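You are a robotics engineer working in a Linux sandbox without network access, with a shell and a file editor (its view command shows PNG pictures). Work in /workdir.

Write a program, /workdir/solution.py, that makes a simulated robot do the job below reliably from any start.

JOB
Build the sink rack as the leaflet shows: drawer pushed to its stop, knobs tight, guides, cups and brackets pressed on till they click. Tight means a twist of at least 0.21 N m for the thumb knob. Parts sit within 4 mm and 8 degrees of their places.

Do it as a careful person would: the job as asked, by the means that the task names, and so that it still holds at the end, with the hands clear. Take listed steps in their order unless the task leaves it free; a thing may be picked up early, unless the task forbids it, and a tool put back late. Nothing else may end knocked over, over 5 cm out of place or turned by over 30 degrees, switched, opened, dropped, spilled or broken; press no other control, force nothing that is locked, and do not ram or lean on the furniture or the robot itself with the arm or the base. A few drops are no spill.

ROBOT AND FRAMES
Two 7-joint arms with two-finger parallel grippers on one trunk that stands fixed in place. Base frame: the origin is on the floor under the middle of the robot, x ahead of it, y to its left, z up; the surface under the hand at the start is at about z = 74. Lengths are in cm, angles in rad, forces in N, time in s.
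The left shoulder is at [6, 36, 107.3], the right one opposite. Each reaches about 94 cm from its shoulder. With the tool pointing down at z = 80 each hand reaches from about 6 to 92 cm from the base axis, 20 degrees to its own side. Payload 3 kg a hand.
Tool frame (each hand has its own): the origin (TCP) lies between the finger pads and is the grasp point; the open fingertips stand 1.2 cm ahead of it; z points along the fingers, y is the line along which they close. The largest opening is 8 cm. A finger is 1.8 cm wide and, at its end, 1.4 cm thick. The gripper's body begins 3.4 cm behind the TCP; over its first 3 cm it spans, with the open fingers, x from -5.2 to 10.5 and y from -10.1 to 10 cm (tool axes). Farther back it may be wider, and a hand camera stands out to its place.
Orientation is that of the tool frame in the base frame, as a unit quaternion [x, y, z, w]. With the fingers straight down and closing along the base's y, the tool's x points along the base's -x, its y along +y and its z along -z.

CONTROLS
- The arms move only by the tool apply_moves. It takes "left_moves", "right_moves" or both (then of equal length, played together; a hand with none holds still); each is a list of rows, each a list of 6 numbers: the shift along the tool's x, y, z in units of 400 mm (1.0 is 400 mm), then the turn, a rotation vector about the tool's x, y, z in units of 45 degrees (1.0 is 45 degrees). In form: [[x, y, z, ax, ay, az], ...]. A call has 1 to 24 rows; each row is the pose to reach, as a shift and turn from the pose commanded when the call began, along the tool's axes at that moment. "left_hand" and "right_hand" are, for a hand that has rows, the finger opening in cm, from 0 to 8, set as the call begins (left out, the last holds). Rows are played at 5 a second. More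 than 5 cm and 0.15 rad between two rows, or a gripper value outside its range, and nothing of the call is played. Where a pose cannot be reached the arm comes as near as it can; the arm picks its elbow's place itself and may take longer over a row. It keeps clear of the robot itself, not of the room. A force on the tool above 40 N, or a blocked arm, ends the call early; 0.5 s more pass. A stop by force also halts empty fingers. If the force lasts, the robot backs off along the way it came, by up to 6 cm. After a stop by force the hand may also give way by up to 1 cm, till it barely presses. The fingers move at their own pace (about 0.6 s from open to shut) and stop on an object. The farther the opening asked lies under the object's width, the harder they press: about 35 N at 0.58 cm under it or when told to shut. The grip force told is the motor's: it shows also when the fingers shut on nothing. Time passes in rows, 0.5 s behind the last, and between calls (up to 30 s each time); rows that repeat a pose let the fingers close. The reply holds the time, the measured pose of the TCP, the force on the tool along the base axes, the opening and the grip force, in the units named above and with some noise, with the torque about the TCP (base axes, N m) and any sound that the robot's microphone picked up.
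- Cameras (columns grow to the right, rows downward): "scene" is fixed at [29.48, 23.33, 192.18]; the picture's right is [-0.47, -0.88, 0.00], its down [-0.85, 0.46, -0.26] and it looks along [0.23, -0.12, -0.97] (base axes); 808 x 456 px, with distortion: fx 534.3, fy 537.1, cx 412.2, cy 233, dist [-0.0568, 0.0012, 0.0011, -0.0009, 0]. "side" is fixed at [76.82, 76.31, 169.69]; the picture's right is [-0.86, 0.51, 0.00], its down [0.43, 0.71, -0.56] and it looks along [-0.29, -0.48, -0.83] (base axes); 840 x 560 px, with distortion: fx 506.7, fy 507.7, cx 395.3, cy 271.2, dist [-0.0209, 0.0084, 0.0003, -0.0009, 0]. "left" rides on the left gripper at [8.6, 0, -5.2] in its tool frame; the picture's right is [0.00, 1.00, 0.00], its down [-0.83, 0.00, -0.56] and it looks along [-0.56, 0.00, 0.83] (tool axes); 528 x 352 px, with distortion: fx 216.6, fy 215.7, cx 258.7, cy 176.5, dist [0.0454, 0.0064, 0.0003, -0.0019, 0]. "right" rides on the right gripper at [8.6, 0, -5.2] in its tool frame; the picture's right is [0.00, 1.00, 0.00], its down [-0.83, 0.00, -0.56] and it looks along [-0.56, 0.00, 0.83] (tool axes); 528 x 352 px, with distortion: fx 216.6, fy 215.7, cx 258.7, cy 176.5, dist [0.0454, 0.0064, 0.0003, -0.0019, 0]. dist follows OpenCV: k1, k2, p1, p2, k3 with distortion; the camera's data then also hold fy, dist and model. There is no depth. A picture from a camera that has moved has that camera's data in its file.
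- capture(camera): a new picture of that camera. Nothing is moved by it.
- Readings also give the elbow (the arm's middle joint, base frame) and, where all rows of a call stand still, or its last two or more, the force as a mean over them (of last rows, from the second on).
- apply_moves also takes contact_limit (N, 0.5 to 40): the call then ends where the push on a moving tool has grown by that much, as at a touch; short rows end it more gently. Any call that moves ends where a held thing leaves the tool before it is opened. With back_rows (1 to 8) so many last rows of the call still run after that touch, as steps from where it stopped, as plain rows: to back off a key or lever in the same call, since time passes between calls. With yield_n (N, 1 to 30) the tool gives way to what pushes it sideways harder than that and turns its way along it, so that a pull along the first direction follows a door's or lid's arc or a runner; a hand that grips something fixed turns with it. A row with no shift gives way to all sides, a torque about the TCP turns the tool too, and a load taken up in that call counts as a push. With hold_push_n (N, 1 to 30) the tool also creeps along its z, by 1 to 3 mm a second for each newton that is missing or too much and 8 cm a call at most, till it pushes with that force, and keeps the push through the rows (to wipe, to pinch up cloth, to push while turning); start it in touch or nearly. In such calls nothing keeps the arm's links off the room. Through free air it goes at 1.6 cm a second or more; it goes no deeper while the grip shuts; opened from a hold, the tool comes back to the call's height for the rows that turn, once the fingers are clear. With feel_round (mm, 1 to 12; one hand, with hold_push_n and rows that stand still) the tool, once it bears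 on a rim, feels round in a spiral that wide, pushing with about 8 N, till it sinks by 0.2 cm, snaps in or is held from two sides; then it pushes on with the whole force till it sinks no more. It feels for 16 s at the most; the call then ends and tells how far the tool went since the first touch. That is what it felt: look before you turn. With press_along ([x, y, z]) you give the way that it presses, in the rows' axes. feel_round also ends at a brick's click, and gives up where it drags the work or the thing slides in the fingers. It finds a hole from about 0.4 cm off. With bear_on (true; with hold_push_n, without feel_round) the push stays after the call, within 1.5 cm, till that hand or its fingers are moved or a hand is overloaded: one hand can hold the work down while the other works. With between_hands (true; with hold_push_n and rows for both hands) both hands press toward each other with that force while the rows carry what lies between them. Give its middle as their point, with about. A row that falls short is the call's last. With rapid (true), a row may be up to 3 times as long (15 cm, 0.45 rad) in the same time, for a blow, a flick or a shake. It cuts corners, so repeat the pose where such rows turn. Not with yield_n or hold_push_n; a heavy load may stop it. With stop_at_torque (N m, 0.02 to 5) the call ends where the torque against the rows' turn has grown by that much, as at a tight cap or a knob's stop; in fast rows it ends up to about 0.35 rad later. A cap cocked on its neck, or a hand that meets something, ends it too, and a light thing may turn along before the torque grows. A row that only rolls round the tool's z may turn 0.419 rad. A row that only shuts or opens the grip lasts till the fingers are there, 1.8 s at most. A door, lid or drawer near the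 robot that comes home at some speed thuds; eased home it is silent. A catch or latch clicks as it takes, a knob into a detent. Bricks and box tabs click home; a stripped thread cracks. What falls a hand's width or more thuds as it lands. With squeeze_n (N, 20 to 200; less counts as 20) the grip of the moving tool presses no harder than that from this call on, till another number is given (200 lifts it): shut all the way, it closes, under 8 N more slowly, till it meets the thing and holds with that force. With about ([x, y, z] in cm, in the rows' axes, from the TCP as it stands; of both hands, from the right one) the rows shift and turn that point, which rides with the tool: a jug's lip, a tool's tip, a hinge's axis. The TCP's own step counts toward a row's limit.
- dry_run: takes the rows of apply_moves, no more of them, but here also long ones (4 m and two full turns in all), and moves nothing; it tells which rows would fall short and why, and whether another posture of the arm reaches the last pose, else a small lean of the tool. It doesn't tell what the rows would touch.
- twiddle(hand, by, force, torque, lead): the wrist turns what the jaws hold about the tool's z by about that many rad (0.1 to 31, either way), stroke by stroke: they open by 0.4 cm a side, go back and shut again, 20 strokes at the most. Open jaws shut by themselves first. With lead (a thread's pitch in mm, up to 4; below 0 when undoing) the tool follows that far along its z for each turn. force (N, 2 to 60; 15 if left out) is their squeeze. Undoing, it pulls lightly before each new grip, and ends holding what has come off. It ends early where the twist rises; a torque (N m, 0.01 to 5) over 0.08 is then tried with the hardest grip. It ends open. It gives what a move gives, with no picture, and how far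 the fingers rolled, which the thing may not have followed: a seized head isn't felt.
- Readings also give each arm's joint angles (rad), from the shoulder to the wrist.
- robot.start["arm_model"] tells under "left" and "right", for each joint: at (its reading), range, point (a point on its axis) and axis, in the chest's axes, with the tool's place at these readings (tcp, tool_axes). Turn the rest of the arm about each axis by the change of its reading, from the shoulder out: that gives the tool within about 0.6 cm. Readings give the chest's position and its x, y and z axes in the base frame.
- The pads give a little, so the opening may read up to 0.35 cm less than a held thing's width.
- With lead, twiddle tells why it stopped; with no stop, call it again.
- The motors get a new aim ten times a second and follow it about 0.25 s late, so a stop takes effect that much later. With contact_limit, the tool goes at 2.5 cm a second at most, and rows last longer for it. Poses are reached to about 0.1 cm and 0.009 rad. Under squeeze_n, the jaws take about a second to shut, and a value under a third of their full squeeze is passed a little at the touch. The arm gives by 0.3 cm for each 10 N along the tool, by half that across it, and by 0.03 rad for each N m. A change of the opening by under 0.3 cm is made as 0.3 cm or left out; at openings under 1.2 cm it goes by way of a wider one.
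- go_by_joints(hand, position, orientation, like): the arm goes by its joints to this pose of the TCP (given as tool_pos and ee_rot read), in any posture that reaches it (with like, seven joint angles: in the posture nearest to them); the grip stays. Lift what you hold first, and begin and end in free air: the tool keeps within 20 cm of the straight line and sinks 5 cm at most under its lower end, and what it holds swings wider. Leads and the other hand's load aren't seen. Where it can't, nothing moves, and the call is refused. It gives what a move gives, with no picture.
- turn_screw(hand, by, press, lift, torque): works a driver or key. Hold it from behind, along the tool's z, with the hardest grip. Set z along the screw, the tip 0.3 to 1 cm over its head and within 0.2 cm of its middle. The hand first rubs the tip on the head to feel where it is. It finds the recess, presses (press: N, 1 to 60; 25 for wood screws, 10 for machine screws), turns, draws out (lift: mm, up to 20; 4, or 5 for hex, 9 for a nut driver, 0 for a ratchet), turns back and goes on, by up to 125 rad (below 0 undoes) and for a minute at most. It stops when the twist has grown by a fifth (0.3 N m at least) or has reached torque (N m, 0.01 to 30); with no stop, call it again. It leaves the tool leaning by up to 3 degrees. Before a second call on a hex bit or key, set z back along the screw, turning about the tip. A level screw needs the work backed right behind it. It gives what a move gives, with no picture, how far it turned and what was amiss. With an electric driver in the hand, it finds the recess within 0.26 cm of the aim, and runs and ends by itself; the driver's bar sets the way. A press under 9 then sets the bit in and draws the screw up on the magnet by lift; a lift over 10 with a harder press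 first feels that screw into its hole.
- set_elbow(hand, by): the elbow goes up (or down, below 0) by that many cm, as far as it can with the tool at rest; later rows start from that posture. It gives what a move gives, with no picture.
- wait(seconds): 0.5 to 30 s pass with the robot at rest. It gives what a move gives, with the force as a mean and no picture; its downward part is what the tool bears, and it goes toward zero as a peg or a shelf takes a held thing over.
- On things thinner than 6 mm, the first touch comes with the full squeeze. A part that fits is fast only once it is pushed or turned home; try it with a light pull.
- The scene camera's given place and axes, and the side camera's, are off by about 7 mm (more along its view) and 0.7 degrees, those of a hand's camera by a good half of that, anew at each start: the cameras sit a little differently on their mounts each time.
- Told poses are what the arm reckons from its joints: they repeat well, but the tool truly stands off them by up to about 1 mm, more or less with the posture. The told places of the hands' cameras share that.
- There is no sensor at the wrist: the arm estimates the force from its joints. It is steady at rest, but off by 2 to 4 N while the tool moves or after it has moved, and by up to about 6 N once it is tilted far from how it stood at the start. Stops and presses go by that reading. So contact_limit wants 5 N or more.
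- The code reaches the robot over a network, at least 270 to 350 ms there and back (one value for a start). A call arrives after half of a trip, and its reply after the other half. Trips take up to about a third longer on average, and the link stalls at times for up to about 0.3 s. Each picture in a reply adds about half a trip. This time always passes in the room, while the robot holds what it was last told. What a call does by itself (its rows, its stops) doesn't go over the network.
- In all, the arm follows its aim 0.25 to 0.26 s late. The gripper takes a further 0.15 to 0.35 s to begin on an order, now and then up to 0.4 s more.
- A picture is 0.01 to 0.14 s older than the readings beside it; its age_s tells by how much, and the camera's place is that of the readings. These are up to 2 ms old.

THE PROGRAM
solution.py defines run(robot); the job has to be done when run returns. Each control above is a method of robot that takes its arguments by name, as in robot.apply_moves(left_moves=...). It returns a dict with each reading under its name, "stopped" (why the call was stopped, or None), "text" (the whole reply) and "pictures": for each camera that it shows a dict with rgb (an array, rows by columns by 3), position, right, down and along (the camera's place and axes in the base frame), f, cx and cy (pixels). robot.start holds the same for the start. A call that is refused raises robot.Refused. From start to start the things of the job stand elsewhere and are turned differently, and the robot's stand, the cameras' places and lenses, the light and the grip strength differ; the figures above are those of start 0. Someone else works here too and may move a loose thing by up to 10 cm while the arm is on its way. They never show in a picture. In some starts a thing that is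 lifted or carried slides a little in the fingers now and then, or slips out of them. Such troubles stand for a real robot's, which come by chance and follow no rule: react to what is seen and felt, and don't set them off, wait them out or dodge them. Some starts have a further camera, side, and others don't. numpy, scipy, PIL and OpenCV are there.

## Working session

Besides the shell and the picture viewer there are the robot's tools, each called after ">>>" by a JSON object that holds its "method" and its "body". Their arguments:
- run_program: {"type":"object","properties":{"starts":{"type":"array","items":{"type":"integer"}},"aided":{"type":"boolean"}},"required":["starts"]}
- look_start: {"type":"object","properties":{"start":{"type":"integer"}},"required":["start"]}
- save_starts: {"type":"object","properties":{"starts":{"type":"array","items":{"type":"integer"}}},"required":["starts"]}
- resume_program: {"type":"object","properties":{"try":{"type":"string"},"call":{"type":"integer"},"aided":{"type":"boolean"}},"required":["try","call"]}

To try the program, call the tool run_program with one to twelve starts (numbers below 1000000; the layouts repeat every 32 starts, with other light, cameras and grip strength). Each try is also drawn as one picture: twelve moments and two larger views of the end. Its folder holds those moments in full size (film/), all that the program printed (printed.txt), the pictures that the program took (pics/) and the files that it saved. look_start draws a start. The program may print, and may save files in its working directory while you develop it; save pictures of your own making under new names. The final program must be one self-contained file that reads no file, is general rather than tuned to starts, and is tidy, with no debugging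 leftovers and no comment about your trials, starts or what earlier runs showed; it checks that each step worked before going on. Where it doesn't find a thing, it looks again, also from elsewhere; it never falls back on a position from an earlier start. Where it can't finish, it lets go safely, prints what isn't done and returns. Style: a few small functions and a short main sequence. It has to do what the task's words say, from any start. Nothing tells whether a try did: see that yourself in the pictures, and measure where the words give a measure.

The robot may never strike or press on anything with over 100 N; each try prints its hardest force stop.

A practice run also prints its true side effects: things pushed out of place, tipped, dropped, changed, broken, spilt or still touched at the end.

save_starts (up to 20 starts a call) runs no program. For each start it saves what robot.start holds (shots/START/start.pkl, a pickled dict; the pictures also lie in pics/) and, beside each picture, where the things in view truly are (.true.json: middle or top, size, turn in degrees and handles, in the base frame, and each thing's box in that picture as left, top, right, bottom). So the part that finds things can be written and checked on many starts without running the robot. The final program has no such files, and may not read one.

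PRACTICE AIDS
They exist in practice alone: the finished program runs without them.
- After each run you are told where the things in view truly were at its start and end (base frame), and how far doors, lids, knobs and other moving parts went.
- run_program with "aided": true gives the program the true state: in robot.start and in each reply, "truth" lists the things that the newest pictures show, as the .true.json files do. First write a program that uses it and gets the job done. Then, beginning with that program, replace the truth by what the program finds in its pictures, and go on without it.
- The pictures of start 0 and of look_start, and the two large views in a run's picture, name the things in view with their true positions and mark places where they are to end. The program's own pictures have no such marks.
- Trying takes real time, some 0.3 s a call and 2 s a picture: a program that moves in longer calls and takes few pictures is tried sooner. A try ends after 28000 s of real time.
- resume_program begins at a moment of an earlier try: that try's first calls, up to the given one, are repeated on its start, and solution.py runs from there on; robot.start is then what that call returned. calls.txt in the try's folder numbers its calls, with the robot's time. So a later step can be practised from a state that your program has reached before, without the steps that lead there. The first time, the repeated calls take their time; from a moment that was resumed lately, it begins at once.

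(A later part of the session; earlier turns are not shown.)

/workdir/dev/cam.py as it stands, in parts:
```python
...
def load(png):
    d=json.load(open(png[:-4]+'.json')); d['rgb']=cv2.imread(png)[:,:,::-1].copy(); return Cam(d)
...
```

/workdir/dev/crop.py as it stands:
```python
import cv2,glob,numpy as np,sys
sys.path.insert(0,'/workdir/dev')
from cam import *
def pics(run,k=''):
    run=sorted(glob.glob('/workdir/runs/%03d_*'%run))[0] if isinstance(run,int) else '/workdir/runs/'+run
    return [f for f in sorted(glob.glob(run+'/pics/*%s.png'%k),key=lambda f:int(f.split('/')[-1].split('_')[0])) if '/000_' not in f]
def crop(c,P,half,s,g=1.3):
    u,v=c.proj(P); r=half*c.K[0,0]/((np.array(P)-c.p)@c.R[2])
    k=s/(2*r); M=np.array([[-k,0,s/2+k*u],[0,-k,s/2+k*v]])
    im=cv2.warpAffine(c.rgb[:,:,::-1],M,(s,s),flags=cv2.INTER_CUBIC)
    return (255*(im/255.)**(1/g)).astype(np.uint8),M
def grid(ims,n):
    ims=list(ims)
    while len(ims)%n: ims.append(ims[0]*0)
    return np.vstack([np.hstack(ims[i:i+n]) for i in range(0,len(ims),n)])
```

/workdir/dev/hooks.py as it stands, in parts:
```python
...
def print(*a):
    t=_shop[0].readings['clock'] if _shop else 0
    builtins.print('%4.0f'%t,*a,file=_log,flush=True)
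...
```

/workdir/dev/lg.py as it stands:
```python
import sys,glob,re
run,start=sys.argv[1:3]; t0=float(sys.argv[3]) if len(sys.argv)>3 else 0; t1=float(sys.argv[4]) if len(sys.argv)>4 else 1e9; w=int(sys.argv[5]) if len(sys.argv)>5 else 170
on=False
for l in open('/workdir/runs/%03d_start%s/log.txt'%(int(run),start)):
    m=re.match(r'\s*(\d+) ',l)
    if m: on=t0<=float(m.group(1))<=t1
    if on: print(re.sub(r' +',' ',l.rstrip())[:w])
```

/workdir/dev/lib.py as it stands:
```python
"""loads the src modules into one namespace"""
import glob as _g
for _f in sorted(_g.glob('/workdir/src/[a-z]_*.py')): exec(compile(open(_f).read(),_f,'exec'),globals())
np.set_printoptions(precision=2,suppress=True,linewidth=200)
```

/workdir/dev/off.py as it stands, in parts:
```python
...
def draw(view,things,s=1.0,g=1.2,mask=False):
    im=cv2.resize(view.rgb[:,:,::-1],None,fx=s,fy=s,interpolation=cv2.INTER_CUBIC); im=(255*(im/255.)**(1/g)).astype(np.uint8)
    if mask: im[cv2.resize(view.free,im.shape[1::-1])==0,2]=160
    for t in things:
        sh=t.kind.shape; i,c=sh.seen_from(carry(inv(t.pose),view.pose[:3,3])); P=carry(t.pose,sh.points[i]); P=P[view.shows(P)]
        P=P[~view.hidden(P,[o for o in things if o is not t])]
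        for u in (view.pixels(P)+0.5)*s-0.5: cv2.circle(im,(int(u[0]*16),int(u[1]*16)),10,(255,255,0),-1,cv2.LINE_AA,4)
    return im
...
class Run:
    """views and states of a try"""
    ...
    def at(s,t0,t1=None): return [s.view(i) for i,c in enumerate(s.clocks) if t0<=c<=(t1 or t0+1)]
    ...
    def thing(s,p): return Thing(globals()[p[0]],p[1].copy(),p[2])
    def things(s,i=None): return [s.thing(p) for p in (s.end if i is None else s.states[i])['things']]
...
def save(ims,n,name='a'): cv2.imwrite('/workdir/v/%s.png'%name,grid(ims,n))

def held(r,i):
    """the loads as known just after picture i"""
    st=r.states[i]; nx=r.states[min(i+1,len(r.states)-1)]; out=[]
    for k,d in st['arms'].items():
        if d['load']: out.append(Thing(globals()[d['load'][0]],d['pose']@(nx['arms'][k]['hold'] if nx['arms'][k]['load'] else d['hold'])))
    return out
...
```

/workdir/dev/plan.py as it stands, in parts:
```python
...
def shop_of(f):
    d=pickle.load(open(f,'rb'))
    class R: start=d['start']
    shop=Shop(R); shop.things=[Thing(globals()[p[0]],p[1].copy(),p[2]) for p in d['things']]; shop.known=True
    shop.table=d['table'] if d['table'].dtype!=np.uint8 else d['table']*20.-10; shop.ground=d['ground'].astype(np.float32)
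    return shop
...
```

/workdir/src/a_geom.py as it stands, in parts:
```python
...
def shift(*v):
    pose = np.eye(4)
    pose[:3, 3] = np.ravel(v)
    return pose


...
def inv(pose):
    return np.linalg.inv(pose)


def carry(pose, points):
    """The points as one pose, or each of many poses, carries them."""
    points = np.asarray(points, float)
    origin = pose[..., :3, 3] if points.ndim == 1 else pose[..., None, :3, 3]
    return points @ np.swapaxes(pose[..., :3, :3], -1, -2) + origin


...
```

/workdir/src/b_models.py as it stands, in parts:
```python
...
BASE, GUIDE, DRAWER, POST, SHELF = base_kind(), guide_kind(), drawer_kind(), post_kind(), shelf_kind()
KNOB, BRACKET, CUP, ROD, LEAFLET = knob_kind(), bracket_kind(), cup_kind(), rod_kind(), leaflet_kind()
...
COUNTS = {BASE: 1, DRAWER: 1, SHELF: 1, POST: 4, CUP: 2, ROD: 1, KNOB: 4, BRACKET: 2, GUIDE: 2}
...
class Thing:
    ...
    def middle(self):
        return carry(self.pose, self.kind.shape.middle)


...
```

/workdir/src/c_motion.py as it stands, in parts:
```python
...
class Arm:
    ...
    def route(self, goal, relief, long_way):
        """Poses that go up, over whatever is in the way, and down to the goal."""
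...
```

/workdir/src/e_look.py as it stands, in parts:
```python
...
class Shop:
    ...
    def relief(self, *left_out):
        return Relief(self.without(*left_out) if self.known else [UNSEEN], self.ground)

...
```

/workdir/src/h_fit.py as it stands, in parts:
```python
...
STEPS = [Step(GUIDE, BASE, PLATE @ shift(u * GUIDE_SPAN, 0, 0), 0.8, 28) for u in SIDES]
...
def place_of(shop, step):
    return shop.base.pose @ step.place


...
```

View /workdir/v/a.png

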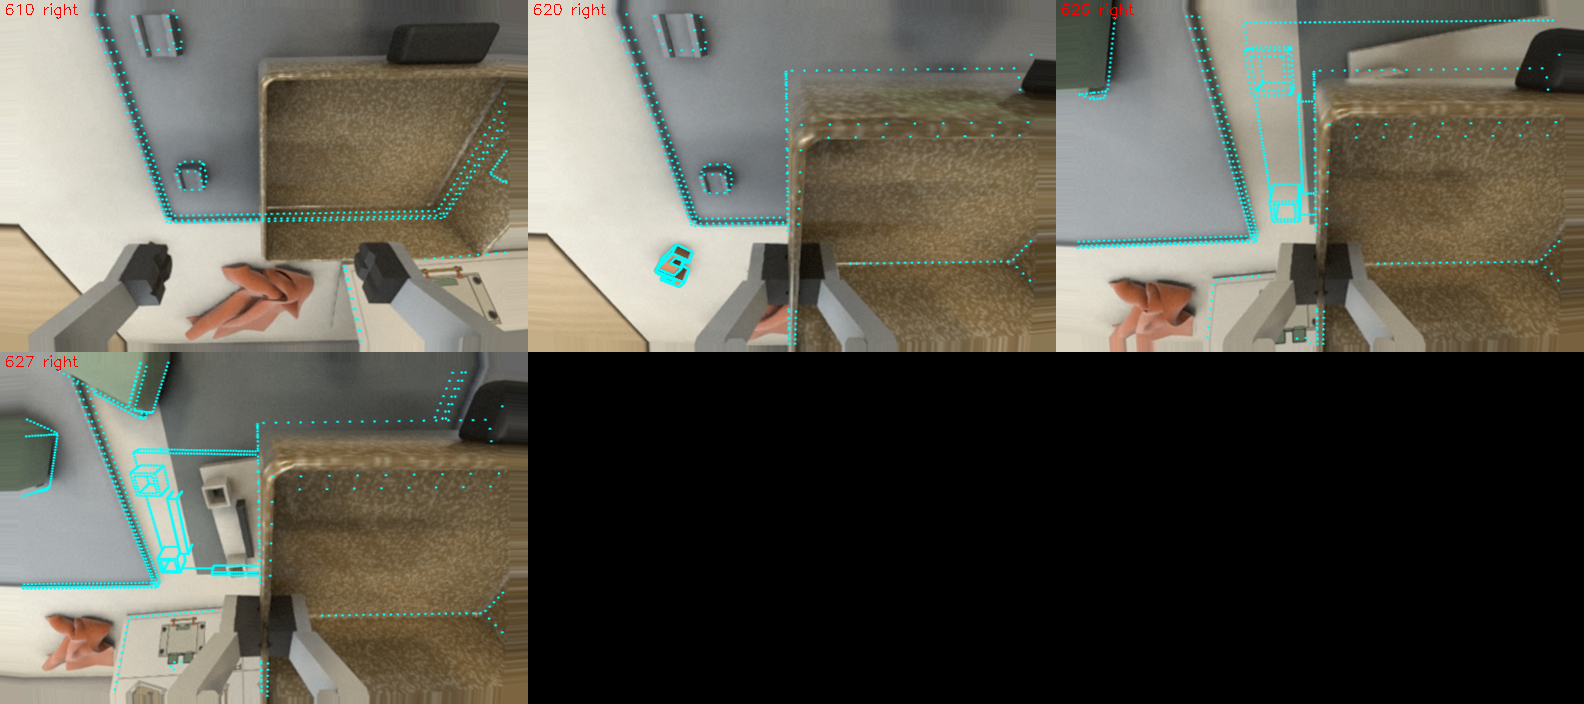

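View /workdir/runs/021_start28/film.png

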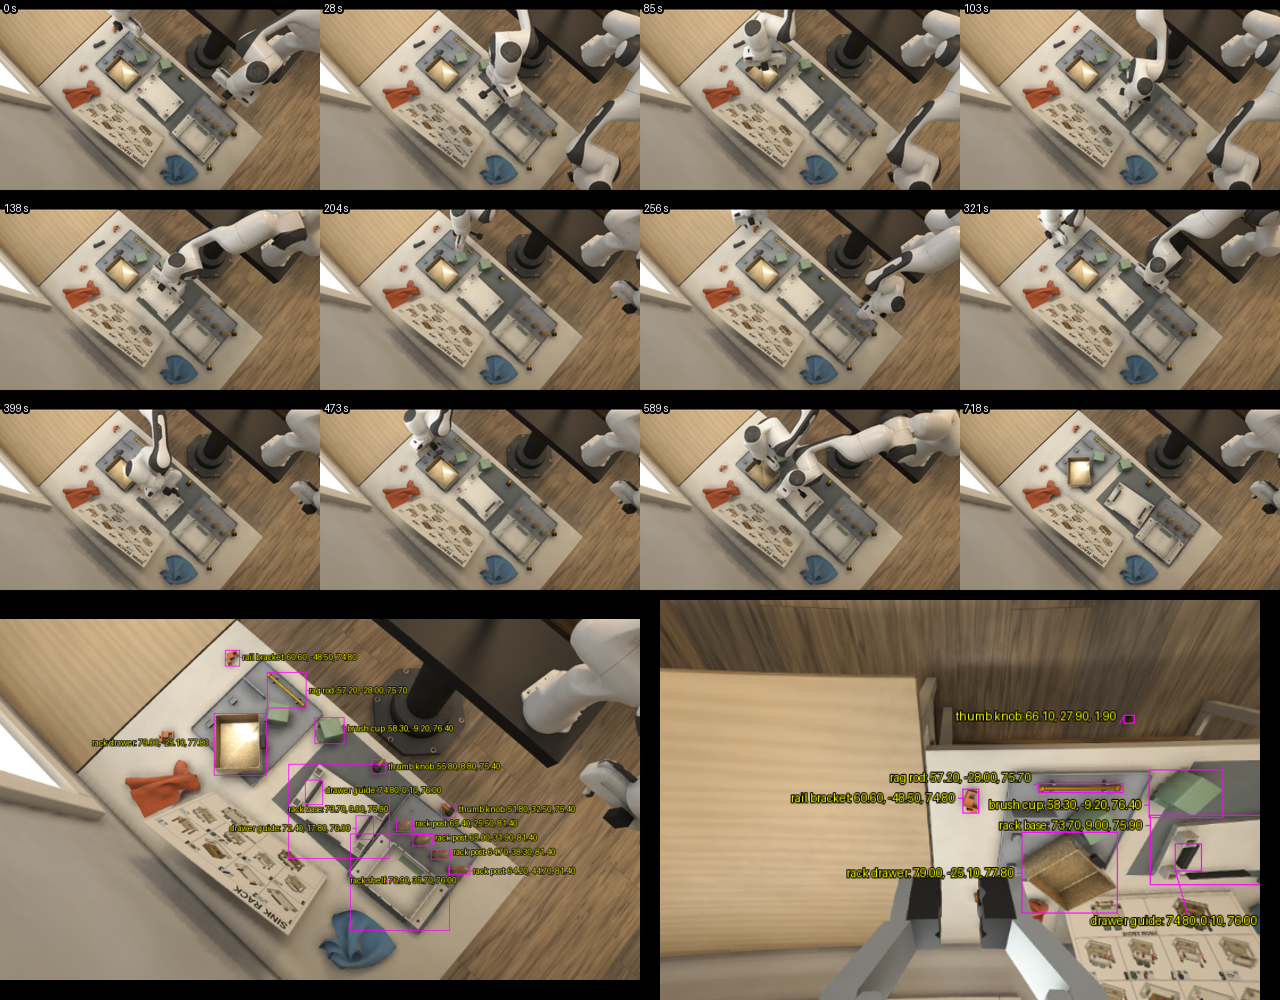

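```bash
cd /workdir; python dev/lg.py 21 28 280 606 140 | grep -v -E "held|options|rack|shift|meeting|height|press" | head -50; cd dev; python - <<'EOF'
from off import *
r=Run(21,28)
vs=r.at(620,626); ims=[draw(v,held(r,v.i),1.6,1.5) for v in vs]
save(ims,2)
for t in r.things(vs[0].i): 
    if t.fitted or t.kind not in COUNTS: print(t.kind.name,t.middle.round(1))
EOF
```

```text
 284 inspect guide [ 74.8 -49. 74.5] 2 0.85 [0.3 0.8]
 286 CHECKPOINT 0 103
 292 inspect knob [56.6 3.5 75.4] 2 0.9 [0. 0.4]
 292 pick knob [56.7 3.5 75.4] left [0.2 0. 3.1] 2.8 0.7 0.0 0.0 0.85 [ 0. -0. -1.]
 294 front 0.97
 301 clasp left 2.8 2.66 29.2 [0.7 1.7 1.2] -0.05
 304 put down knob [54. 8.7 75.4]
 315 touch [0.72 0.2 ] [0.1 1.7 2.6] ose now lies on the row's line, as far along as the tool got
 325 inspect guide [ 75. -49.3 74.5] 2 0.76 [0. 0.1]
 325 pick guide [ 75. -49.3 74.5] right [-0.9 0. 1. ] 2 0.7 6.9 0.0 0.5 [ 0. -0. -1.]
 331 front 0.95
 338 clasp right 2 1.93 28.7 [-0.1 -1.1 0.4] 0.02
 360 clasp left 1 0.94 29.4 [-1.1 2.8 1.4] -0.04
 386 clasp right 1 0.94 29.1 [-0.5 -1.6 1. ] -0.02
 433 touch [0.39 0.13] [-1. -1.8 1.5] ose now lies on the row's line, as far along as the tool got
 437 SOUND heard: snap
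 451 check guide 0.83 1 [ 0.02 0. -0.1 0.4 -0.13 -0.06] 0.11 0.4
 453 CHECKPOINT 1 193
 473 inspect guide [ 71.8 -35.2 74.7] 2 0.59 [0.1 0.9]
 482 inspect guide [ 71.8 -35.2 74.8] 2 0.85 [0.1 1.2]
 501 inspect guide [ 71.9 -35.3 74.8] 3 0.66 [0.1 3.8]
 501 pick guide [ 71.8 -35.3 74.9] right [-1.2 0. 1. ] 7.6 0.7 14.5 8.4 0.45 [-0. 0.5 -0.87]
 511 front 1.0
 517 clasp right 7.6 7.53 28.4 [ 0.2 -1.6 -0.2] 0.03
 540 clasp left 1 0.91 28.7 [0.1 2.2 0.7] 0.06
 572 SOUND heard: snap
 582 check guide 0.93 2 [ 0.05 0.01 -0.12 -0.07 -1.8 -0. ] 0.13 1.8
 584 CHECKPOINT 2 253
 605 inspect drawer [ 77.8 -24. 77.4] 2 0.75 [0.2 0.4]
 605 pick drawer [ 77.7 -23.9 77.4] right [8.1 0. 5.1] 0.25 1.0 0.6 0.3 0.45 [ 0. -0. -1.]
base [74.   1.3 75.9]
leaflet [100.2  -0.4  87.7]
tray [ 70.1 -27.7  75.6]
tray [70.3 33.  75. ]
guide [74.2 10.2 76. ]
guide [73.7 -7.6 76. ]
```

View /workdir/v/a.png

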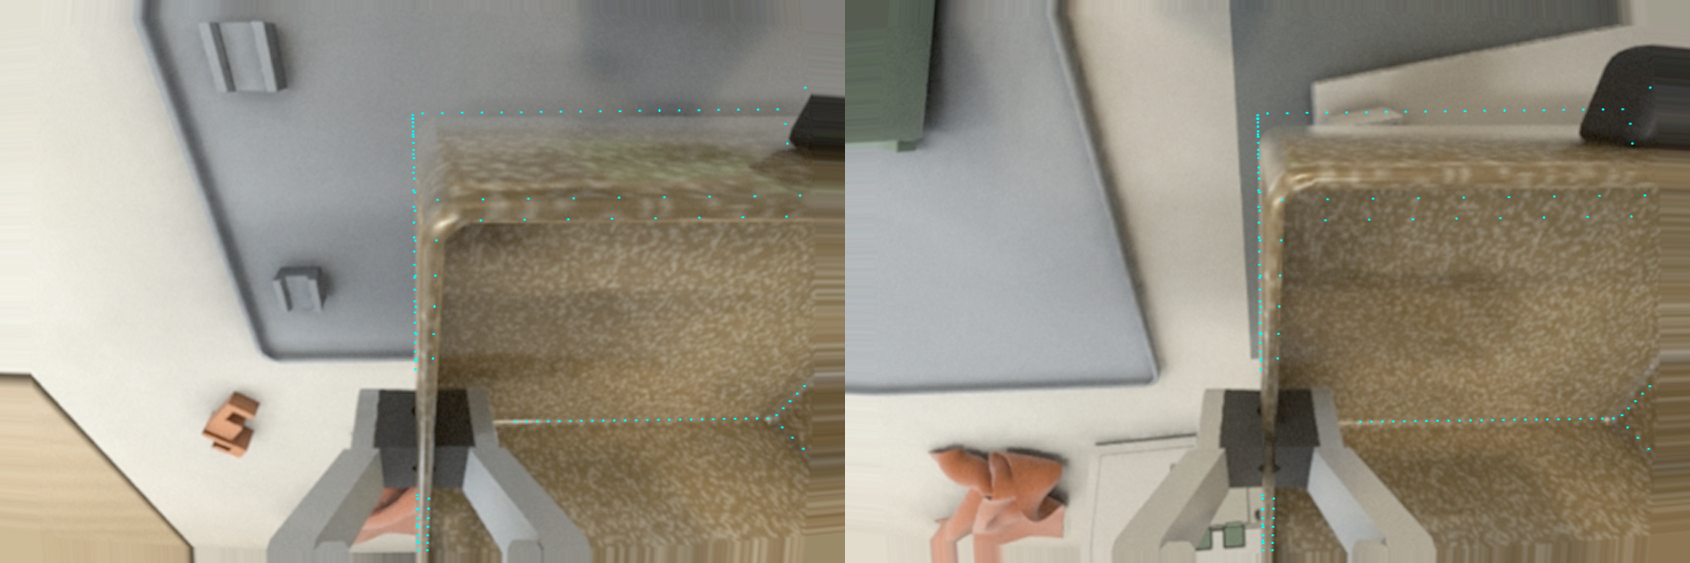

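```bash
cd /workdir/dev; cat > re.py.txt <<'EOF'
EOF
rm re.py.txt; cat > rs.py <<'EOF'
"""a Shop as it was at a picture of a run"""
from plan import *
def shop_at(run,start,t):
    r=Run(run,start); i=max(k for k,c in enumerate(r.clocks) if c<=t+0.6); st=r.states[i]
    shop=shop_of(r.dir+'/cp_0.pkl'); shop.things=r.things(i)
    for a in shop.arms:
        d=st['arms'][a.side]; R=shop.readings
        R[a.side+'_tool_pos'],R[a.side+'_ee_rot'],R[a.side+'_joint angles'],R[a.side+'_width']=d['pose'][:3,3],Rotation.from_matrix(d['pose'][:3,:3]).as_quat(),d['joints'],d['width']
        a.hold,a.camera_fix,a.load=d['hold'],d['fix'],d['load'] and r.thing(d['load'])
        if a.load: a.grip=min(a.load.kind.grips,key=lambda g:np.abs(g.pose-inv(a.hold)).sum())
    return shop,r
EOF
python - <<'EOF'
from rs import *
shop,r=shop_at(21,28,620.5); a=shop.arms[1]; step=STEPS[2]
goal=place_of(shop,step)@shift(0,step.aside,step.depth+4.5)@inv(a.hold)
poses,j,miss=a.route(goal,shop.relief(),False); print(miss,len(poses))
for p in poses: print(p[:3,3].round(1),carry(p@a.hold,DRAWER.shape.corners).min(0).round(1),carry(p@a.hold,DRAWER.shape.corners).max(0).round(1))
print([(t.kind.name,t.middle.round(1).tolist()) for t in shop.things if t.kind in(CUP,BRACKET)])
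EOF
cat ../runs/021_start28/printed.txt | head -20; python - <<'EOF'
import cv2,numpy as np
a,b=(cv2.imread('/workdir/runs/021_start28/film/'+f) for f in('10_589s.png','11_718s.png')); print(a.shape); cv2.imwrite('/workdir/v/a.png',np.hstack([a,b]))
EOF
```

```text
0.0024054303919279845 8
[ 77.8 -28.9  85.8] [ 69.8 -29.1  80.7] [ 84.5 -12.4  86.7]
[ 77.3 -25.7  86.5] [ 69.3 -25.9  81.5] [84.  -9.3 87.5]
[ 76.7 -22.6  86.6] [ 68.7 -22.8  81.5] [83.5 -6.1 87.6]
[ 76.1 -19.4  86.7] [ 68.2 -19.7  81.6] [83.  -2.9 87.6]
[ 75.6 -16.3  86.7] [ 67.6 -16.5  81.6] [82.5  0.2 87.7]
[ 75.  -13.1  86.8] [ 67.1 -13.4  81.7] [81.9  3.4 87.8]
[ 74.5 -10.   86.9] [ 66.5 -10.3  81.8] [81.4  6.6 87.8]
[73.9 -6.8 86.9] [66.  -7.1 81.8] [80.9  9.7 87.9]
[('cup', [58.2, -9.2, 76.4]), ('cup', [65.3, -22.3, 76.9]), ('bracket', [92.7, -44.8, 74.8]), ('bracket', [60.5, -48.5, 74.8])]
failed [2] cpu 132 MB 211
(400, 640, 3)
```

View /workdir/v/a.png

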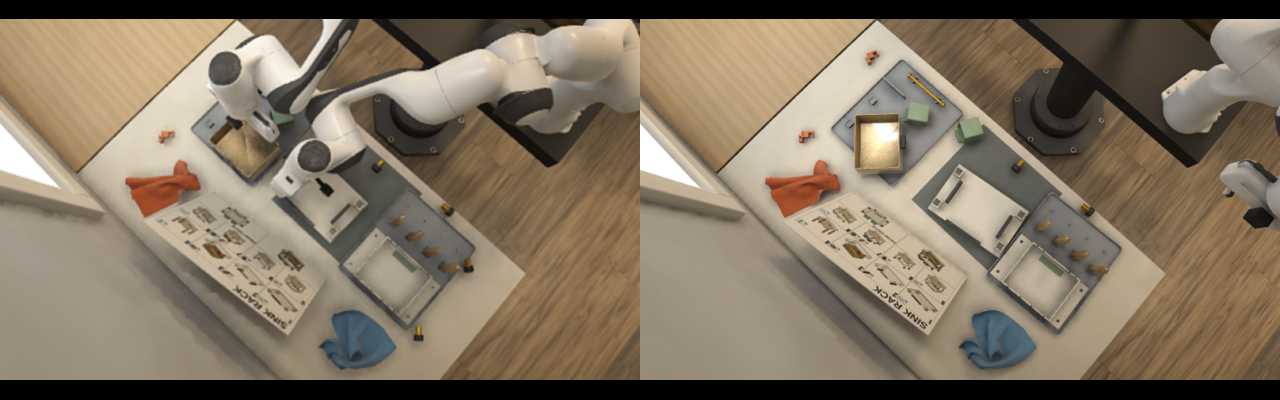

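```bash
cd /workdir; for s in 0 21 25; do echo "== $s"; t=$(grep 'CHECKPOINT 7' runs/021_start$s/log.txt | awk '{print $1}'); python dev/lg.py 21 $s $t 1e9 150 | grep -v options | head -24; done; python dev/lg.py 21 24 969 1034 150
```

```text
== 0
 945 CHECKPOINT 7 434
 954 inspect shelf [62.3 47.9 75.9] 2 1.32 [0.1 0.1]
 954 pick shelf [62.3 48. 76. ] left [ 0. -7.1 2. ] 0.39 0.9 0.1 0.0 0.45 [-0. 0. -1.]
 958 front 1.26
 958 shift [0.02 0.04]
 964 clasp left 0.39 0.38 35.5 [3.4 0.9 1.5] 0.02
 968 held left 1 0.38 [0. 0.] [-0.07 0. -0.08 -0.09 0.01 0.07]
 972 rack 0 0.0 [ 0. 0. 0. -0. -0. -0.]
 986 the robot refused: it found no way there; nothing moved
 994 find rack 0.19 0.31 [14.59 20.83]
 994 the rack is not to be seen where it stood
 998 rack 0 0.0 [ 0. 0. 0. -0. -0. -0.]
1012 the robot refused: it found no way there; nothing moved
1019 find rack 0.18 0.31 [17.32 3.11]
1019 the rack is not to be seen where it stood
1023 rack 0 0.0 [ 0. 0. 0. -0. -0. -0.]
1037 the robot refused: it found no way there; nothing moved
1045 find rack 0.18 0.3 [14.64 30.8 ]
1045 the rack is not to be seen where it stood
1049 rack 0 0.0 [ 0. 0. 0. -0. -0. -0.]
1063 the robot refused: it found no way there; nothing moved
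1071 find rack 0.19 0.31 [20.96 18.74]
1071 the rack is not to be seen where it stood
1074 rack 0 0.0 [ 0. 0. 0. -0. -0. -0.]
== 21
1051 CHECKPOINT 7 511
1059 inspect shelf [77.3 43. 76. ] 2 1.2 [0. 0.]
1059 pick shelf [77.2 43. 76. ] left [ 0. -7.1 2. ] 0.39 0.9 0.0 0.0 0.45 [-0. 0. -1.]
1064 front 1.24
1064 shift [0.03 0.01]
1071 clasp left 0.39 0.39 32.5 [-2.3 2.3 0.4] -0.05
1074 held left 1 0.39 [0.52 0.52] [ 0.03 0.01 0. 0.02 0.02 -0.22]
1078 rack 0 0.0 [ 0. 0. 0. 0. -0. -0.]
1090 find rack 0.22 0.28 [13.38 23.75]
1090 the rack is not to be seen where it stood
1095 rack 0 0.0 [ 0. 0. 0. 0. -0. -0.]
1107 find rack 0.21 0.3 [14.32 15.61]
1107 the rack is not to be seen where it stood
1113 rack 0 0.0 [ 0. 0. 0. 0. -0. -0.]
1125 find rack 0.23 0.28 [13.04 23.61]
1125 the rack is not to be seen where it stood
1130 rack 0 0.0 [ 0. 0. 0. 0. -0. -0.]
1143 find rack 0.22 0.28 [13.11 23.5 ]
1143 the rack is not to be seen where it stood
1148 rack 0 0.0 [ 0. 0. 0. 0. -0. -0.]
1160 find rack 0.22 0.28 [13.82 22.48]
1160 the rack is not to be seen where it stood
1166 rack 0 0.0 [ 0. 0. 0. 0. -0. -0.]
1178 find rack 0.22 0.28 [14.36 9.39]
== 25
1113 CHECKPOINT 7 485
1134 inspect shelf [67.3 48.1 76. ] 2 1.14 [0.1 0.1]
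1134 pick shelf [67.3 48.1 76. ] left [ 0. -7.1 2. ] 0.39 0.9 0.0 0.0 0.45 [-0. 0. -1.]
1139 front 1.23
1139 shift [0.04 0.05]
1146 clasp left 0.39 0.4 39.8 [ 0.3 0.1 -0.4] 0.04
1149 held left 1 0.4 [0.49 0.49] [-0. -0. 0.03 -0.24 0.26 -0.35]
1153 rack 0 0.0 [ 0. 0. 0. -0. 0. -0.]
1169 find rack 0.17 0.22 [18.09 26.69]
1169 the rack is not to be seen where it stood
1173 rack 0 0.0 [ 0. 0. 0. -0. 0. -0.]
1189 find rack 0.17 0.22 [16.7 29.94]
1189 the rack is not to be seen where it stood
1193 rack 0 0.0 [ 0. 0. 0. -0. 0. -0.]
1209 find rack 0.17 0.22 [ 8.42 24.46]
1209 the rack is not to be seen where it stood
1213 rack 0 0.0 [ 0. 0. 0. -0. 0. -0.]
1223 the robot refused: row 1 steps farther than a row can; nothing moved
1232 find rack 0.17 0.24 [14.54 27.93]
1232 the rack is not to be seen where it stood
1239 rack 0 0.0 [ 0. 0. 0. -0. 0. -0.]
1254 find rack 0.18 0.22 [1.94 9.97]
1254 the rack is not to be seen where it stood
1258 rack 0 0.0 [ 0. 0. 0. -0. 0. -0.]
 969 CHECKPOINT 7 450
 978 inspect shelf [62.3 43. 75.9] 2 1.19 [0.1 0.2]
 978 pick shelf [62.3 43. 76. ] left [ 0. -7.1 2. ] 0.39 0.9 0.1 0.0 0.45 [ 0. 0. -1.]
 983 front 1.21
 983 shift [0.02 0.03]
 990 clasp left 0.39 0.38 37.7 [-1.7 0.9 0.7] -0.04
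 993 held left 1 0.38 [0.52 0.52] [ 0.03 -0. -0.01 0.04 0.25 -0.09]
 993 options left 0.0 inf 0
 997 rack 0.68 0.0 [ 0.01 -0.03 0. -0. -0. 0.03]
1006 held left 3 0.38 [0.38 0.39] [-0.03 0.03 -0.03 0.11 0.16 -0.15]
1014 rack 0.41 0.01 [ 0.19 0.02 0.04 -0.01 -0.03 0.08]
1020 touch [0.37 0.37] [-1.7 1.7 -1.7] ose now lies on the row's line, as far along as the tool got
1020 height [ 0.1 -0.05 0.16]
1024 press 8 {}
1024 height [ 0.17 -0.06 0.14]
1032 rack 0.33 0.0 [-0.11 0.03 -0.01 0.01 -0. -0.17]
1032 check shelf 1.21 3 [ 0.08 0.14 0.01 -0.22 0.07 0.04] 0.17 0.2
1034 CHECKPOINT 8 483
```

```bash
cd /workdir; python dev/lg.py 21 13 0 760 130 | head -90; echo ==16;  python dev/lg.py 21 16 240 1e9 170 | head -60
```

```text
 50 gather base 0.86 [58.1 5.4 75.9]
 50 gather drawer 0.59 [ 64.5 -19. 77. ]
 50 gather post 0.83 [51.7 40.7 81.1]
 50 gather post 0.75 [52.1 28. 81.1]
 50 gather post 0.83 [51.6 47.1 81. ]
 50 gather post 0.8 [51.9 34.1 81.1]
 50 gather shelf 0.94 [63.9 38.1 75.5]
 50 gather cup 0.8 [ 47.6 -16.9 76.5]
 50 gather cup 0.83 [ 70.5 -42.5 76.7]
 113 right 5 0.56 [-0.14 -0.14 -0.6 -0.32 -0.12 -0. ] [58.3 5.37 75.9 ]
 147 left 5 0.45 [ 0.38 0.22 -0.41 -0.21 -0.05 -0.53] [58.25 5.36 75.87]
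 147 gather cup 1.03 [ 69.3 -41.9 76.5]
 147 gather cup 1.02 [ 47.6 -16.7 76.8]
 147 gather rod 0.99 [ 50.2 -41.3 74.7]
 147 gather bracket 1.13 [ 42.2 -10.8 75.6]
 147 gather bracket 1.14 [ 72.8 -23.2 75.4]
 147 gather knob 1.12 [37.4 39.7 75.4]
 147 gather knob 1.01 [48. 52.1 75.8]
 147 gather knob 0.96 [41.9 47. 75.8]
 147 gather knob 0.9 [40.9 9. 75.4]
 147 gather guide 0.86 [ 42.8 -32. 74.9]
 147 gather guide 0.55 [ 67. -10.1 75.4]
 185 inspect drawer [ 64.3 -19. 77.4] 2 0.67 [1.000e-01 1.799e+02]
 194 inspect cup [ 69.3 -41.9 76.5] 2 0.96 [0. 0.7]
 202 inspect cup [ 47.6 -16.7 76.8] 2 1.06 [0.1 0.1]
 210 inspect rod [ 50.2 -41.3 74.7] 2 0.96 [0.1 0. ]
 219 inspect bracket [ 42.2 -10.8 75.6] 2 1.23 [0.1 1.4]
 227 inspect bracket [ 72.8 -23.2 75.4] 2 1.22 [0.1 1.5]
 239 inspect knob [37.4 39.7 75.4] 2 1.1 [0. 0.1]
 248 inspect knob [48. 52.1 75.8] 2 0.92 [0.2 4.8]
 256 inspect knob [41.9 47. 75.8] 2 0.98 [0.1 0.7]
 264 inspect knob [40.9 9. 75.4] 2 0.79 [0. 0.3]
 276 inspect guide [ 42.8 -32. 74.9] 2 0.47 [0.1 0.3]
 295 inspect guide [ 42.8 -32. 74.9] 2 0.76 [0.1 3.9]
 311 inspect guide [ 42.8 -32. 75. ] 3 0.59 [0.1 3.9]
 327 inspect guide [ 67. -10.1 75.4] 2 0.33 [0.1 6.2]
 341 inspect guide [ 67. -10.1 75.4] 2 0.5 [ 11.3 117.7]
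 361 inspect guide [68.2 0.9 74.1] 3 0.44 [0.5 8.3]
 361 gather guide 0.86 [ 42.8 -32. 74.9]
 379 inspect guide [ 42.8 -32. 74.9] 2 0.54 [0. 4.7]
 388 inspect guide [ 42.8 -32. 75. ] 2 0.7 [ 0.1 13.6]
 403 inspect guide [ 42.8 -32. 74.9] 3 0.58 [0.1 8.9]
 403 gather guide 0.61 [ 49.8 -11. 75.6]
 421 inspect guide [ 49.8 -11. 75.6] 2 0.7 [0.2 1.3]
 421 gather guide 0.51 [58.9 38.2 74.5]
 445 inspect guide [58.9 38.2 74.5] 2 0.57 [ 2. 179.9]
 456 inspect guide [58.1 38.2 74.8] 2 0.48 [ 0.4 32.4]
 474 inspect guide [58.3 38.3 74.8] 3 0.42 [0.4 7.9]
 474 gather guide 0.46 [72. 29.5 76.2]
 496 inspect guide [72. 29.5 76.2] 2 0.4 [ 2.3 172.4]
 510 inspect guide [72. 29.5 76.2] 2 0.45 [ 2.4 173.3]
 525 inspect guide [72.3 29.7 74.5] 3 0.34 [ 0.6 20.1]
 530 CHECKPOINT 0 180
 540 inspect guide [ 49.8 -10.9 75.8] 2 0.54 [0.1 0.3]
 554 inspect guide [ 49.8 -10.9 75.7] 2 0.57 [0.1 0.3]
 571 inspect guide [ 49.8 -10.9 75.8] 3 0.6 [0.1 0.3]
 571 the guide is not where it was
 596 gather guide 0.81 [ 42.7 -32.1 74.9]
 609 inspect guide [ 42.7 -32.1 74.9] 2 0.46 [0.1 0.3]
 618 inspect guide [ 42.8 -32. 74.9] 2 0.69 [0.1 5.1]
 633 inspect guide [ 42.8 -31.9 74.8] 3 0.55 [0.1 5.1]
 633 gather guide 0.56 [71.4 27.4 75.7]
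 650 inspect guide [71.4 27.4 75.7] 2 0.37 [ 2.1 174.1]
 659 inspect guide [71.4 27.4 75.7] 2 0.3 [ 0.9 13.9]
 659 gather guide 0.66 [56.8 19.7 76. ]
 673 inspect guide [56.8 19.7 76. ] 2 0.29 [ 13.3 100.5]
 687 inspect guide [56.8 19.7 76. ] 2 0.37 [ 13.1 101.8]
==16
 248 inspect knob [60.8 48.4 75.8] 2 1.02 [0.1 1.2]
 255 inspect guide [89.2 -9.1 74.5] 2 0.99 [0. 0.2]
 264 inspect guide [ 91.2 -20.4 74.5] 2 0.82 [0. 6.]
 267 CHECKPOINT 0 102
 267 drag base [76.2 10.7 75.9] [-5.2 3. 0. ] [-0. 0. -1.]
 276 front 1.1
 276 shift [0.04 0.08]
 283 touch [0.56 0.17] [-0.2 0.5 0. ] ose now lies on the row's line, as far along as the tool got
 286 STOP 109 stopped in row 15 (left hand): the force on the tool passed its limit at 40 N (the readings are from after the stop); the commanded pose is now the me
 286 press 16 {} stops so far: 1, the hardest at 40 N | stopped in row 15 (left hand): the force on the tool passed its limit at 40 N (the readings are from after the sto
 298 find rack 0.22 1.19 [4.08 0.05]
 298 rack 0.49 0.6 [ 0. -0. 0.02 0.09 -0.06 -0.01]
 298 drag base [74.5 11.6 75.9] [-2.8 2.8 0. ] [ 0. 0. -1.]
 307 front 1.13
 307 shift [0.04 0.09]
 314 touch [0.54 0.15] [-0.3 0.6 0.6] ose now lies on the row's line, as far along as the tool got
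 318 press 16 {} stops so far: 1, the hardest at 40 N
 330 find rack 1.29 1.29 [0.93 0.08]
 330 rack 0.51 0.59 [ 0. 0.01 -0.02 0.08 0.03 -0.01]
 341 inspect guide [89.2 -9.1 74.5] 2 0.98 [0. 0.2]
 341 pick guide [89.2 -9.1 74.5] left [0. 0. 1.4] 1 0.7 inf 0.0 0.45 [-1. 0.03 -0. ]
 341 there is no way to take the guide
 351 inspect guide [89.2 -9.1 74.5] 2 0.97 [0. 0.9]
 351 pick guide [89.2 -9.1 74.5] left [0. 0. 1.4] 1 0.7 inf 0.0 0.45 [-1. 0.02 -0. ]
 351 there is no way to take the guide
 361 inspect guide [ 91.2 -20.4 74.4] 2 0.83 [0. 0.4]
 361 pick guide [ 91.2 -20.4 74.4] left [0. 0. 1.4] 1 0.7 inf 0.0 0.45 [-0.91 0.39 0.11]
 361 there is no way to take the guide
 370 inspect guide [ 91.2 -20.4 74.4] 2 0.87 [0.1 6.2]
 370 pick guide [ 91.2 -20.5 74.5] left [0. 0. 1.4] 1 0.7 inf 0.0 0.45 [-0.92 0.39 -0. ]
 370 there is no way to take the guide
 380 inspect guide [ 91.2 -20.5 74.5] 2 0.88 [0. 0.]
 380 pick guide [ 91.2 -20.4 74.5] left [0. 0. 1.4] 1 0.7 inf 0.0 0.45 [-0.92 0.39 -0. ]
 380 there is no way to take the guide
 391 inspect guide [89.2 -9.1 74.5] 2 0.95 [0. 0.3]
 391 pick guide [89.3 -9.1 74.5] left [0. 0. 1.4] 1 0.7 inf 0.0 0.45 [-1. 0.01 -0. ]
 391 there is no way to take the guide
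 394 CHECKPOINT 1 157
 403 failed [0] cpu 115 MB 199
```

```bash
cd /workdir; python dev/lg.py 21 2 1843 2100 170 | head -70
```

```text
1843 CHECKPOINT 11 667
1865 gather knob 0.77 [ 52.4 -27.8 75.4]
1879 inspect knob [ 52.4 -27.8 75.4] 2 0.32 [ 12.9 153.2]
1893 inspect knob [ 52.4 -27.8 75.4] 2 0.33 [ 13.5 140.2]
1893 gather knob 0.64 [ 93.7 -18.2 75.3]
1906 inspect knob [ 93.7 -18.2 75.3] 1 0.3 [ 2.5 42. ]
1912 inspect knob [ 93.7 -18.2 75.3] 2 0.27 [ 4.9 82.1]
1912 gather knob 0.69 [60.9 47.5 75.8]
1929 inspect knob [60.9 47.5 75.8] 2 0.68 [ 15.7 153.6]
1937 inspect knob [60.9 35.2 75.1] 2 0.4 [ 1.7 25. ]
2028 gather knob 0.32 [60.6 42.5 75.9]
2028 a knob is nowhere to be seen
```

```bash
cd /workdir; grep -n -E "thud|STOP|put down|drag|left the|not |refused|short|slid|SLID|moved|way" runs/021_start2/log.txt | grep -v touch | cut -c1-170 | head -50; python dev/lg.py 21 2 0 330 130 | grep -E "knob|CHECK"
```

```text
42: 290 put down knob [52.4 20.1 75.4]
95: 519 STOP 237 stopped in row 4 (right hand): it sank and bears again, or is held from two sides; the commanded pose is now the measured one
173: 771 the post has left the left hand
180: 790 put down knob [75.5 58.7 75.4]
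222: 982   held left 1 2.64 [0.45 0.56] [-0.03  0.01 -0.01 -0.02  0.25  0.09] [-0.06  0.01 -0.08 -0.02  9.23  0.01] SLID
225: 996   held left 2 2.64 [0.38 0.47] [-0.03 -0.   -0.01  0.01  0.69  0.22] [ 1.000e-02  3.000e-02 -1.000e-01 -1.100e-01  1.021e+01 -5.400e-01] SLID
247:1251 STOP 535 the twist at the wrist rose to the torque asked for
270:1328 STOP 578 stopped in row 4 (right hand): it sank and bears again, or is held from two sides; the commanded pose is now the measured one
280:1544 STOP 592 the twist at the wrist rose to the torque asked for
294:1590 the knob has left the right hand
295:1593 SOUND heard: thud
319:1833 STOP 660 the twist at the wrist rose to the torque asked for
388:2804 the robot refused: it found no way there; nothing moved
389:2807 the robot refused: it found no way there; nothing moved
401:2870 the bracket has slid in the fingers
414:2936 the robot refused: it found no way there; nothing moved
418:2951 the bracket has slid in the fingers
 136 gather knob 1.04 [64.8 60.6 75.4]
 136 gather knob 0.99 [52.3 46.8 75.8]
 136 gather knob 0.96 [84.3 29.2 75.4]
 136 gather knob 0.8 [55.3 8.4 75.4]
 222 inspect knob [64.8 60.6 75.4] 2 0.86 [0. 0.3]
 230 inspect knob [52.3 46.8 75.8] 2 0.89 [0.1 0.7]
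 239 inspect knob [84.3 29.2 75.4] 2 0.96 [0.1 0.2]
 247 inspect knob [55.3 8.4 75.4] 2 0.98 [0.1 0. ]
 265 CHECKPOINT 0 100
 271 inspect knob [55.2 8.5 75.4] 2 0.83 [0. 0.3]
 271 pick knob [55.2 8.5 75.4] left [0.2 0. 3.1] 2.8 0.7 0.0 0.0 0.85 [ 0. -0. -1.]
 290 put down knob [52.4 20.1 75.4]
```

```bash
cd /workdir; python dev/lg.py 21 2 750 893 150; echo ...; python dev/lg.py 21 2 1553 1640 170; echo ...; python dev/lg.py 21 2 2797 3096 170
```

```text
 750 CHECKPOINT 6 363
 757 inspect post [60.3 47.7 81.4] 2 1.03 [ 0. 89.7]
 757 pick post [60.3 47.6 81.4] left [ 0. 0. 11.9] 1.6 0.7 0.0 0.0 0.45 [ 0. 0. -1.]
 763 front 0.97
 763 shift [0.01 0.95]
 769 clasp left 1.6 1.55 32.4 [-0.6 -0.2 1.1] -0.0
 771 the post has left the left hand
 778 inspect knob [84.2 29.2 75.4] 2 0.98 [0. 0.1]
 778 pick knob [84.2 29.2 75.4] left [0.2 0.1 1.9] 3.76 0.4 4.3 4.3 0.85 [ 0.32 -0.2 -0.92]
 781 front 1.28
 781 shift [0.02 0.14]
 787 clasp left 3.76 3.77 31.5 [-1.3 -0.4 -0.7] -0.05
 790 held left 1 3.77 [0.68 0.69] [-0.02 0. -0. 0.33 -0.02 0.14]
 790 put down knob [75.5 58.7 75.4]
 800 touch [0.71 0.26] [ 0.3 -0.8 1.1] ose now lies on the row's line, as far along as the tool got
 825 gather post 0.96 [62.3 45.8 81.6]
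 834 inspect post [62.3 45.8 81.6] 2 1.02 [0. 0.8]
 841 inspect post [62.3 45.8 81.6] 2 1.08 [0. 0.4]
 841 pick post [62.3 45.8 81.6] left [ 0. 0. 11.9] 1.6 0.7 0.1 0.1 0.45 [-0.31 0.28 -0.91]
 847 front 0.97
 847 shift [0. 0.06]
 853 clasp left 1.6 1.53 32.0 [-0.8 -0.4 -0.1] 0.02
 856 held left 1 1.53 [0.5 0.32] [-0.07 -0.01 -0.04 -0.24 -0.16 0.07]
 856 options left 0.0 6.3 20
 862 rack 0.33 0.04 [ 0.05 -0.03 0.01 0.03 0.02 -0.04]
 862 held left 1 1.53 [0.31 0.31] [-0.05 0.01 -0.02 -0.39 2.46 0.01]
 865 held left 2 1.53 [0.39 0.39] [-0.13 -0.03 0. -0.06 -0.08 0.03]
 872 rack 0.38 0.03 [ 0.01 0.03 -0.04 0.04 0.18 0.02]
 879 height [0.02 0.03 0.08]
 882 press 12 {}
 882 height [0.07 0.01 0.07]
 891 rack 0.43 0.02 [-0.04 -0.02 0.01 0.02 0.01 -0.04]
 891 check post 1.01 2 [-0.05 -0.16 0.03 -0.93 0.58 -0.28] 0.06 1.1
 893 CHECKPOINT 7 435
...
1553 CHECKPOINT 10 599
1563 inspect knob [50.5 20.1 75.4] 2 0.74 [0.1 0.1]
1563 pick knob [50.5 20.2 75.4] right [0.2 0. 3.1] 2.8 0.7 7.2 0.0 0.85 [-0. -0. -1.]
1574 front 0.81
1574 shift [0.01 0.04]
1580 clasp right 2.8 2.65 32.1 [ 2.1 -0.2 -1.8] -0.02
1583 held right 1 2.65 [0.5 0.47] [-0.1 -0. 0. 0. 0.82 0.02]
1583 options right inf 7.2 247
1583 meeting 50 3.1 [ 59. 28. 101.] [[0.24, 0.61, -0.75], [-0.29, -0.7, -0.66]]
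1590 the knob has left the right hand
1593 SOUND heard: thud
1597 inspect knob [52.3 46.8 75.8] 2 0.98 [0. 1.1]
1597 pick knob [52.2 46.8 75.8] left [0.9 0. 0.9] 1.6 0.7 7.8 3.6 0.4 [ 0.01 -0.26 -0.97]
1602 front 1.11
1602 shift [0.01 0.11]
1609 clasp left 1.6 1.5 31.8 [-1.7 0. 1.1] -0.05
1612 held left 1 1.5 [0.43 0.43] [ 0.05 0.01 0.02 -0.06 -0.76 0.01]
1612 options left inf 3.9 4
1612 meeting 49 3.6 [ 62. 27. 103.] [[-0.07, -1.0, 0.0], [0.39, 0.23, -0.89]]
1621 held left 2 1.5 [0.34 0.14] [ 0.08 0.01 0.08 -0.19 -0.25 -0.13]
1628 clasp right 2.8 2.64 32.3 [ 0.9 -1.2 -0.1] 0.02
1632 held right 2 2.64 [0.44 0.43] [-0.03 -0. -0.01 0.09 1.23 -0.02]
1636 options right 0.0 6.2 247
1639 rack 0.36 0.26 [-0.01 0.11 0.04 0.02 0.1 -0.03]
1639 held right 1 2.64 [0.56 0.59] [-0.09 -0.02 0.05 0.58 -0.33 -0.03]
...
2797 CHECKPOINT 13 1182
2804 the robot refused: it found no way there; nothing moved
2807 the robot refused: it found no way there; nothing moved
2807 inspect bracket [ 91. -16.8 74.8] 0 0 True
2820 inspect bracket [ 91. -16.8 74.8] 2 1.28 [0. 0.5]
2825 inspect bracket [ 91. -16.8 74.8] 2 1.31 [0.1 0.8]
2825 pick bracket [ 90.9 -16.8 74.8] right [-1.2 1.6 -0.8] 4.3 0.7 11.4 1.9 0.59 [ 0.51 0.01 -0.86]
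2832 front 1.22
2832 shift [0.03 0.16]
2839 clasp right 4.3 4.25 31.2 [2. 1. 2.] -0.01
2842 held right 1 4.25 [0.62 0.6 ] [0.03 0.01 0.01 0.15 0.37 0.4 ]
2842 options right inf 8.4 4
2842 meeting 51 3.8 [ 56. -22. 92.] [[-0.48, 0.82, -0.31], [0.33, -0.15, -0.93]]
2866 held right 2 4.25 [0.54 0.54] [ 0.11 0.02 -0.03 -0.11 -1.2 0.35]
2870 the bracket has slid in the fingers
2870 options right inf 16.6 48
2870 meeting 13 6.2 [ 66. 22. 105.] [[-0.28, 0.95, -0.11], [0.24, -0.85, -0.47]]
2885 held right 2 4.24 [0.55 0.55] [ 0.03 -0.01 -0.02 0.18 2.54 -0.55]
2892 clasp left 2 1.94 32.2 [-2.2 -0.2 1.5] 0.0
2896 held left 2 1.94 [0.6 0.6] [-0.01 -0.04 0.02 0.61 0.61 0.83]
2900 options left inf 13.1 68
2900 meeting 28 5.2 [ 60. -19. 100.] [[-0.02, -0.76, -0.65], [0.12, 0.99, 0.12]]
2911 held left 2 1.94 [0.58 0.56] [ 0.07 0.04 -0.04 -0.04 0.59 -0.51]
2918 clasp right 4.3 4.25 32.3 [ 4.4 -0.2 3.9] -0.09
2922 held right 2 4.25 [0.62 0.61] [-0.06 0. -0.01 -0.23 0.11 -0.02]
2926 options right inf 8.1 4
2926 meeting 41 3.9 [58. 28. 90.] [[0.68, 0.3, -0.67], [-0.34, -0.68, -0.64]]
2936 the robot refused: it found no way there; nothing moved
2936 options right inf 8.1 4
2936 meeting 50 3.6 [ 55. 27. 106.] [[0.27, 0.54, -0.8], [-0.44, -0.67, -0.6]]
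2947 held right 2 4.25 [0.52 0.52] [ 0.08 0. -0.08 0.45 0.26 -0.23]
2951 the bracket has slid in the fingers
2951 options right inf 16.6 48
2951 meeting 15 6.6 [ 60. -19. 108.] [[0.26, 0.96, -0.09], [-0.43, -0.82, -0.37]]
2973 held right 2 4.25 [0.55 0.55] [ 0.04 0.01 -0.06 -0.02 0.81 0.3 ]
2980 clasp left 2 1.92 31.9 [-1.1 0.4 0.7] -0.06
2984 held left 2 1.92 [0.65 0.66] [-0.01 -0.03 -0.05 0.34 1.03 0.57]
2988 options left inf 13.1 68
2988 meeting 10 5.2 [ 62. -20. 103.] [[0.05, -0.92, -0.39], [-0.39, 0.92, 0.02]]
2996 held left 2 1.92 [0.68 0.68] [-0.03 0. 0.01 0.06 -0.09 -0.27]
3003 clasp right 4.3 4.24 31.3 [5.3 1.3 3.1] 0.04
3008 held right 2 4.24 [0.61 0.59] [-0.13 0.02 -0.02 -0.17 0.79 0.67]
3012 options right inf 8.0 4
3012 meeting 53 4.2 [ 62. 27. 106.] [[0.12, 0.35, -0.93], [-0.21, -0.91, -0.36]]
3027 held right 2 4.24 [0.52 0.52] [-0.08 -0. 0.05 0.27 -0.39 -0.18]
3034 clasp left 1.1 1.07 32.2 [-5.6 -0.7 1. ] -0.03
3039 held left 2 1.07 [0.58 0.6 ] [-0.05 -0.01 0.07 0.6 -0.61 -0.12]
3043 options left 1.7 8.0 14
3052 rack 0.62 0.2 [-0.02 -0.03 0.01 0.01 -0.01 0.07]
3052 held left 1 1.07 [0.47 0.48] [-0.02 0. -0.04 -0.53 0.76 -0.26]
3055 rack 0.56 0.17 [-0.02 -0. 0.01 0.03 -0.03 0.02]
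3061 height [0.02 0.01 0.07]
3064 height [-0.04 -0.05 0.08]
3068 touch [0.3 0.32] [-1.4 -1.1 1.7] ose now lies on the row's line, as far along as the tool got
3068 height [0.01 0.07 0.09]
3071 touch [0.49 0.12] [-2. -1.9 1.1] ose now lies on the row's line, as far along as the tool got
3071 height [-0.03 0.01 0.28]
3075 touch [0.43 0.12] [-2.7 -0.8 1.3] ose now lies on the row's line, as far along as the tool got
3075 height [0. 0.01 0.23]
3078 touch [0.31 0.3 ] [-2.1 -0.9 1.6] ose now lies on the row's line, as far along as the tool got
3078 height [-0. -0.02 0.1 ]
3082 press 15.0 {}
3085 SOUND heard: snap
3085 press 30 {} heard: snap
3085 height [ 0.02 -0.07 -0.05]
3094 rack 0.45 0.27 [ 0.05 -0.1 0. -0.08 0.02 0.34]
3094 check bracket 1.13 4 [ 0.05 -0.02 -0.07 0.46 -0.4 -0.49] 0.09 0.8
3096 CHECKPOINT 14 1347
```

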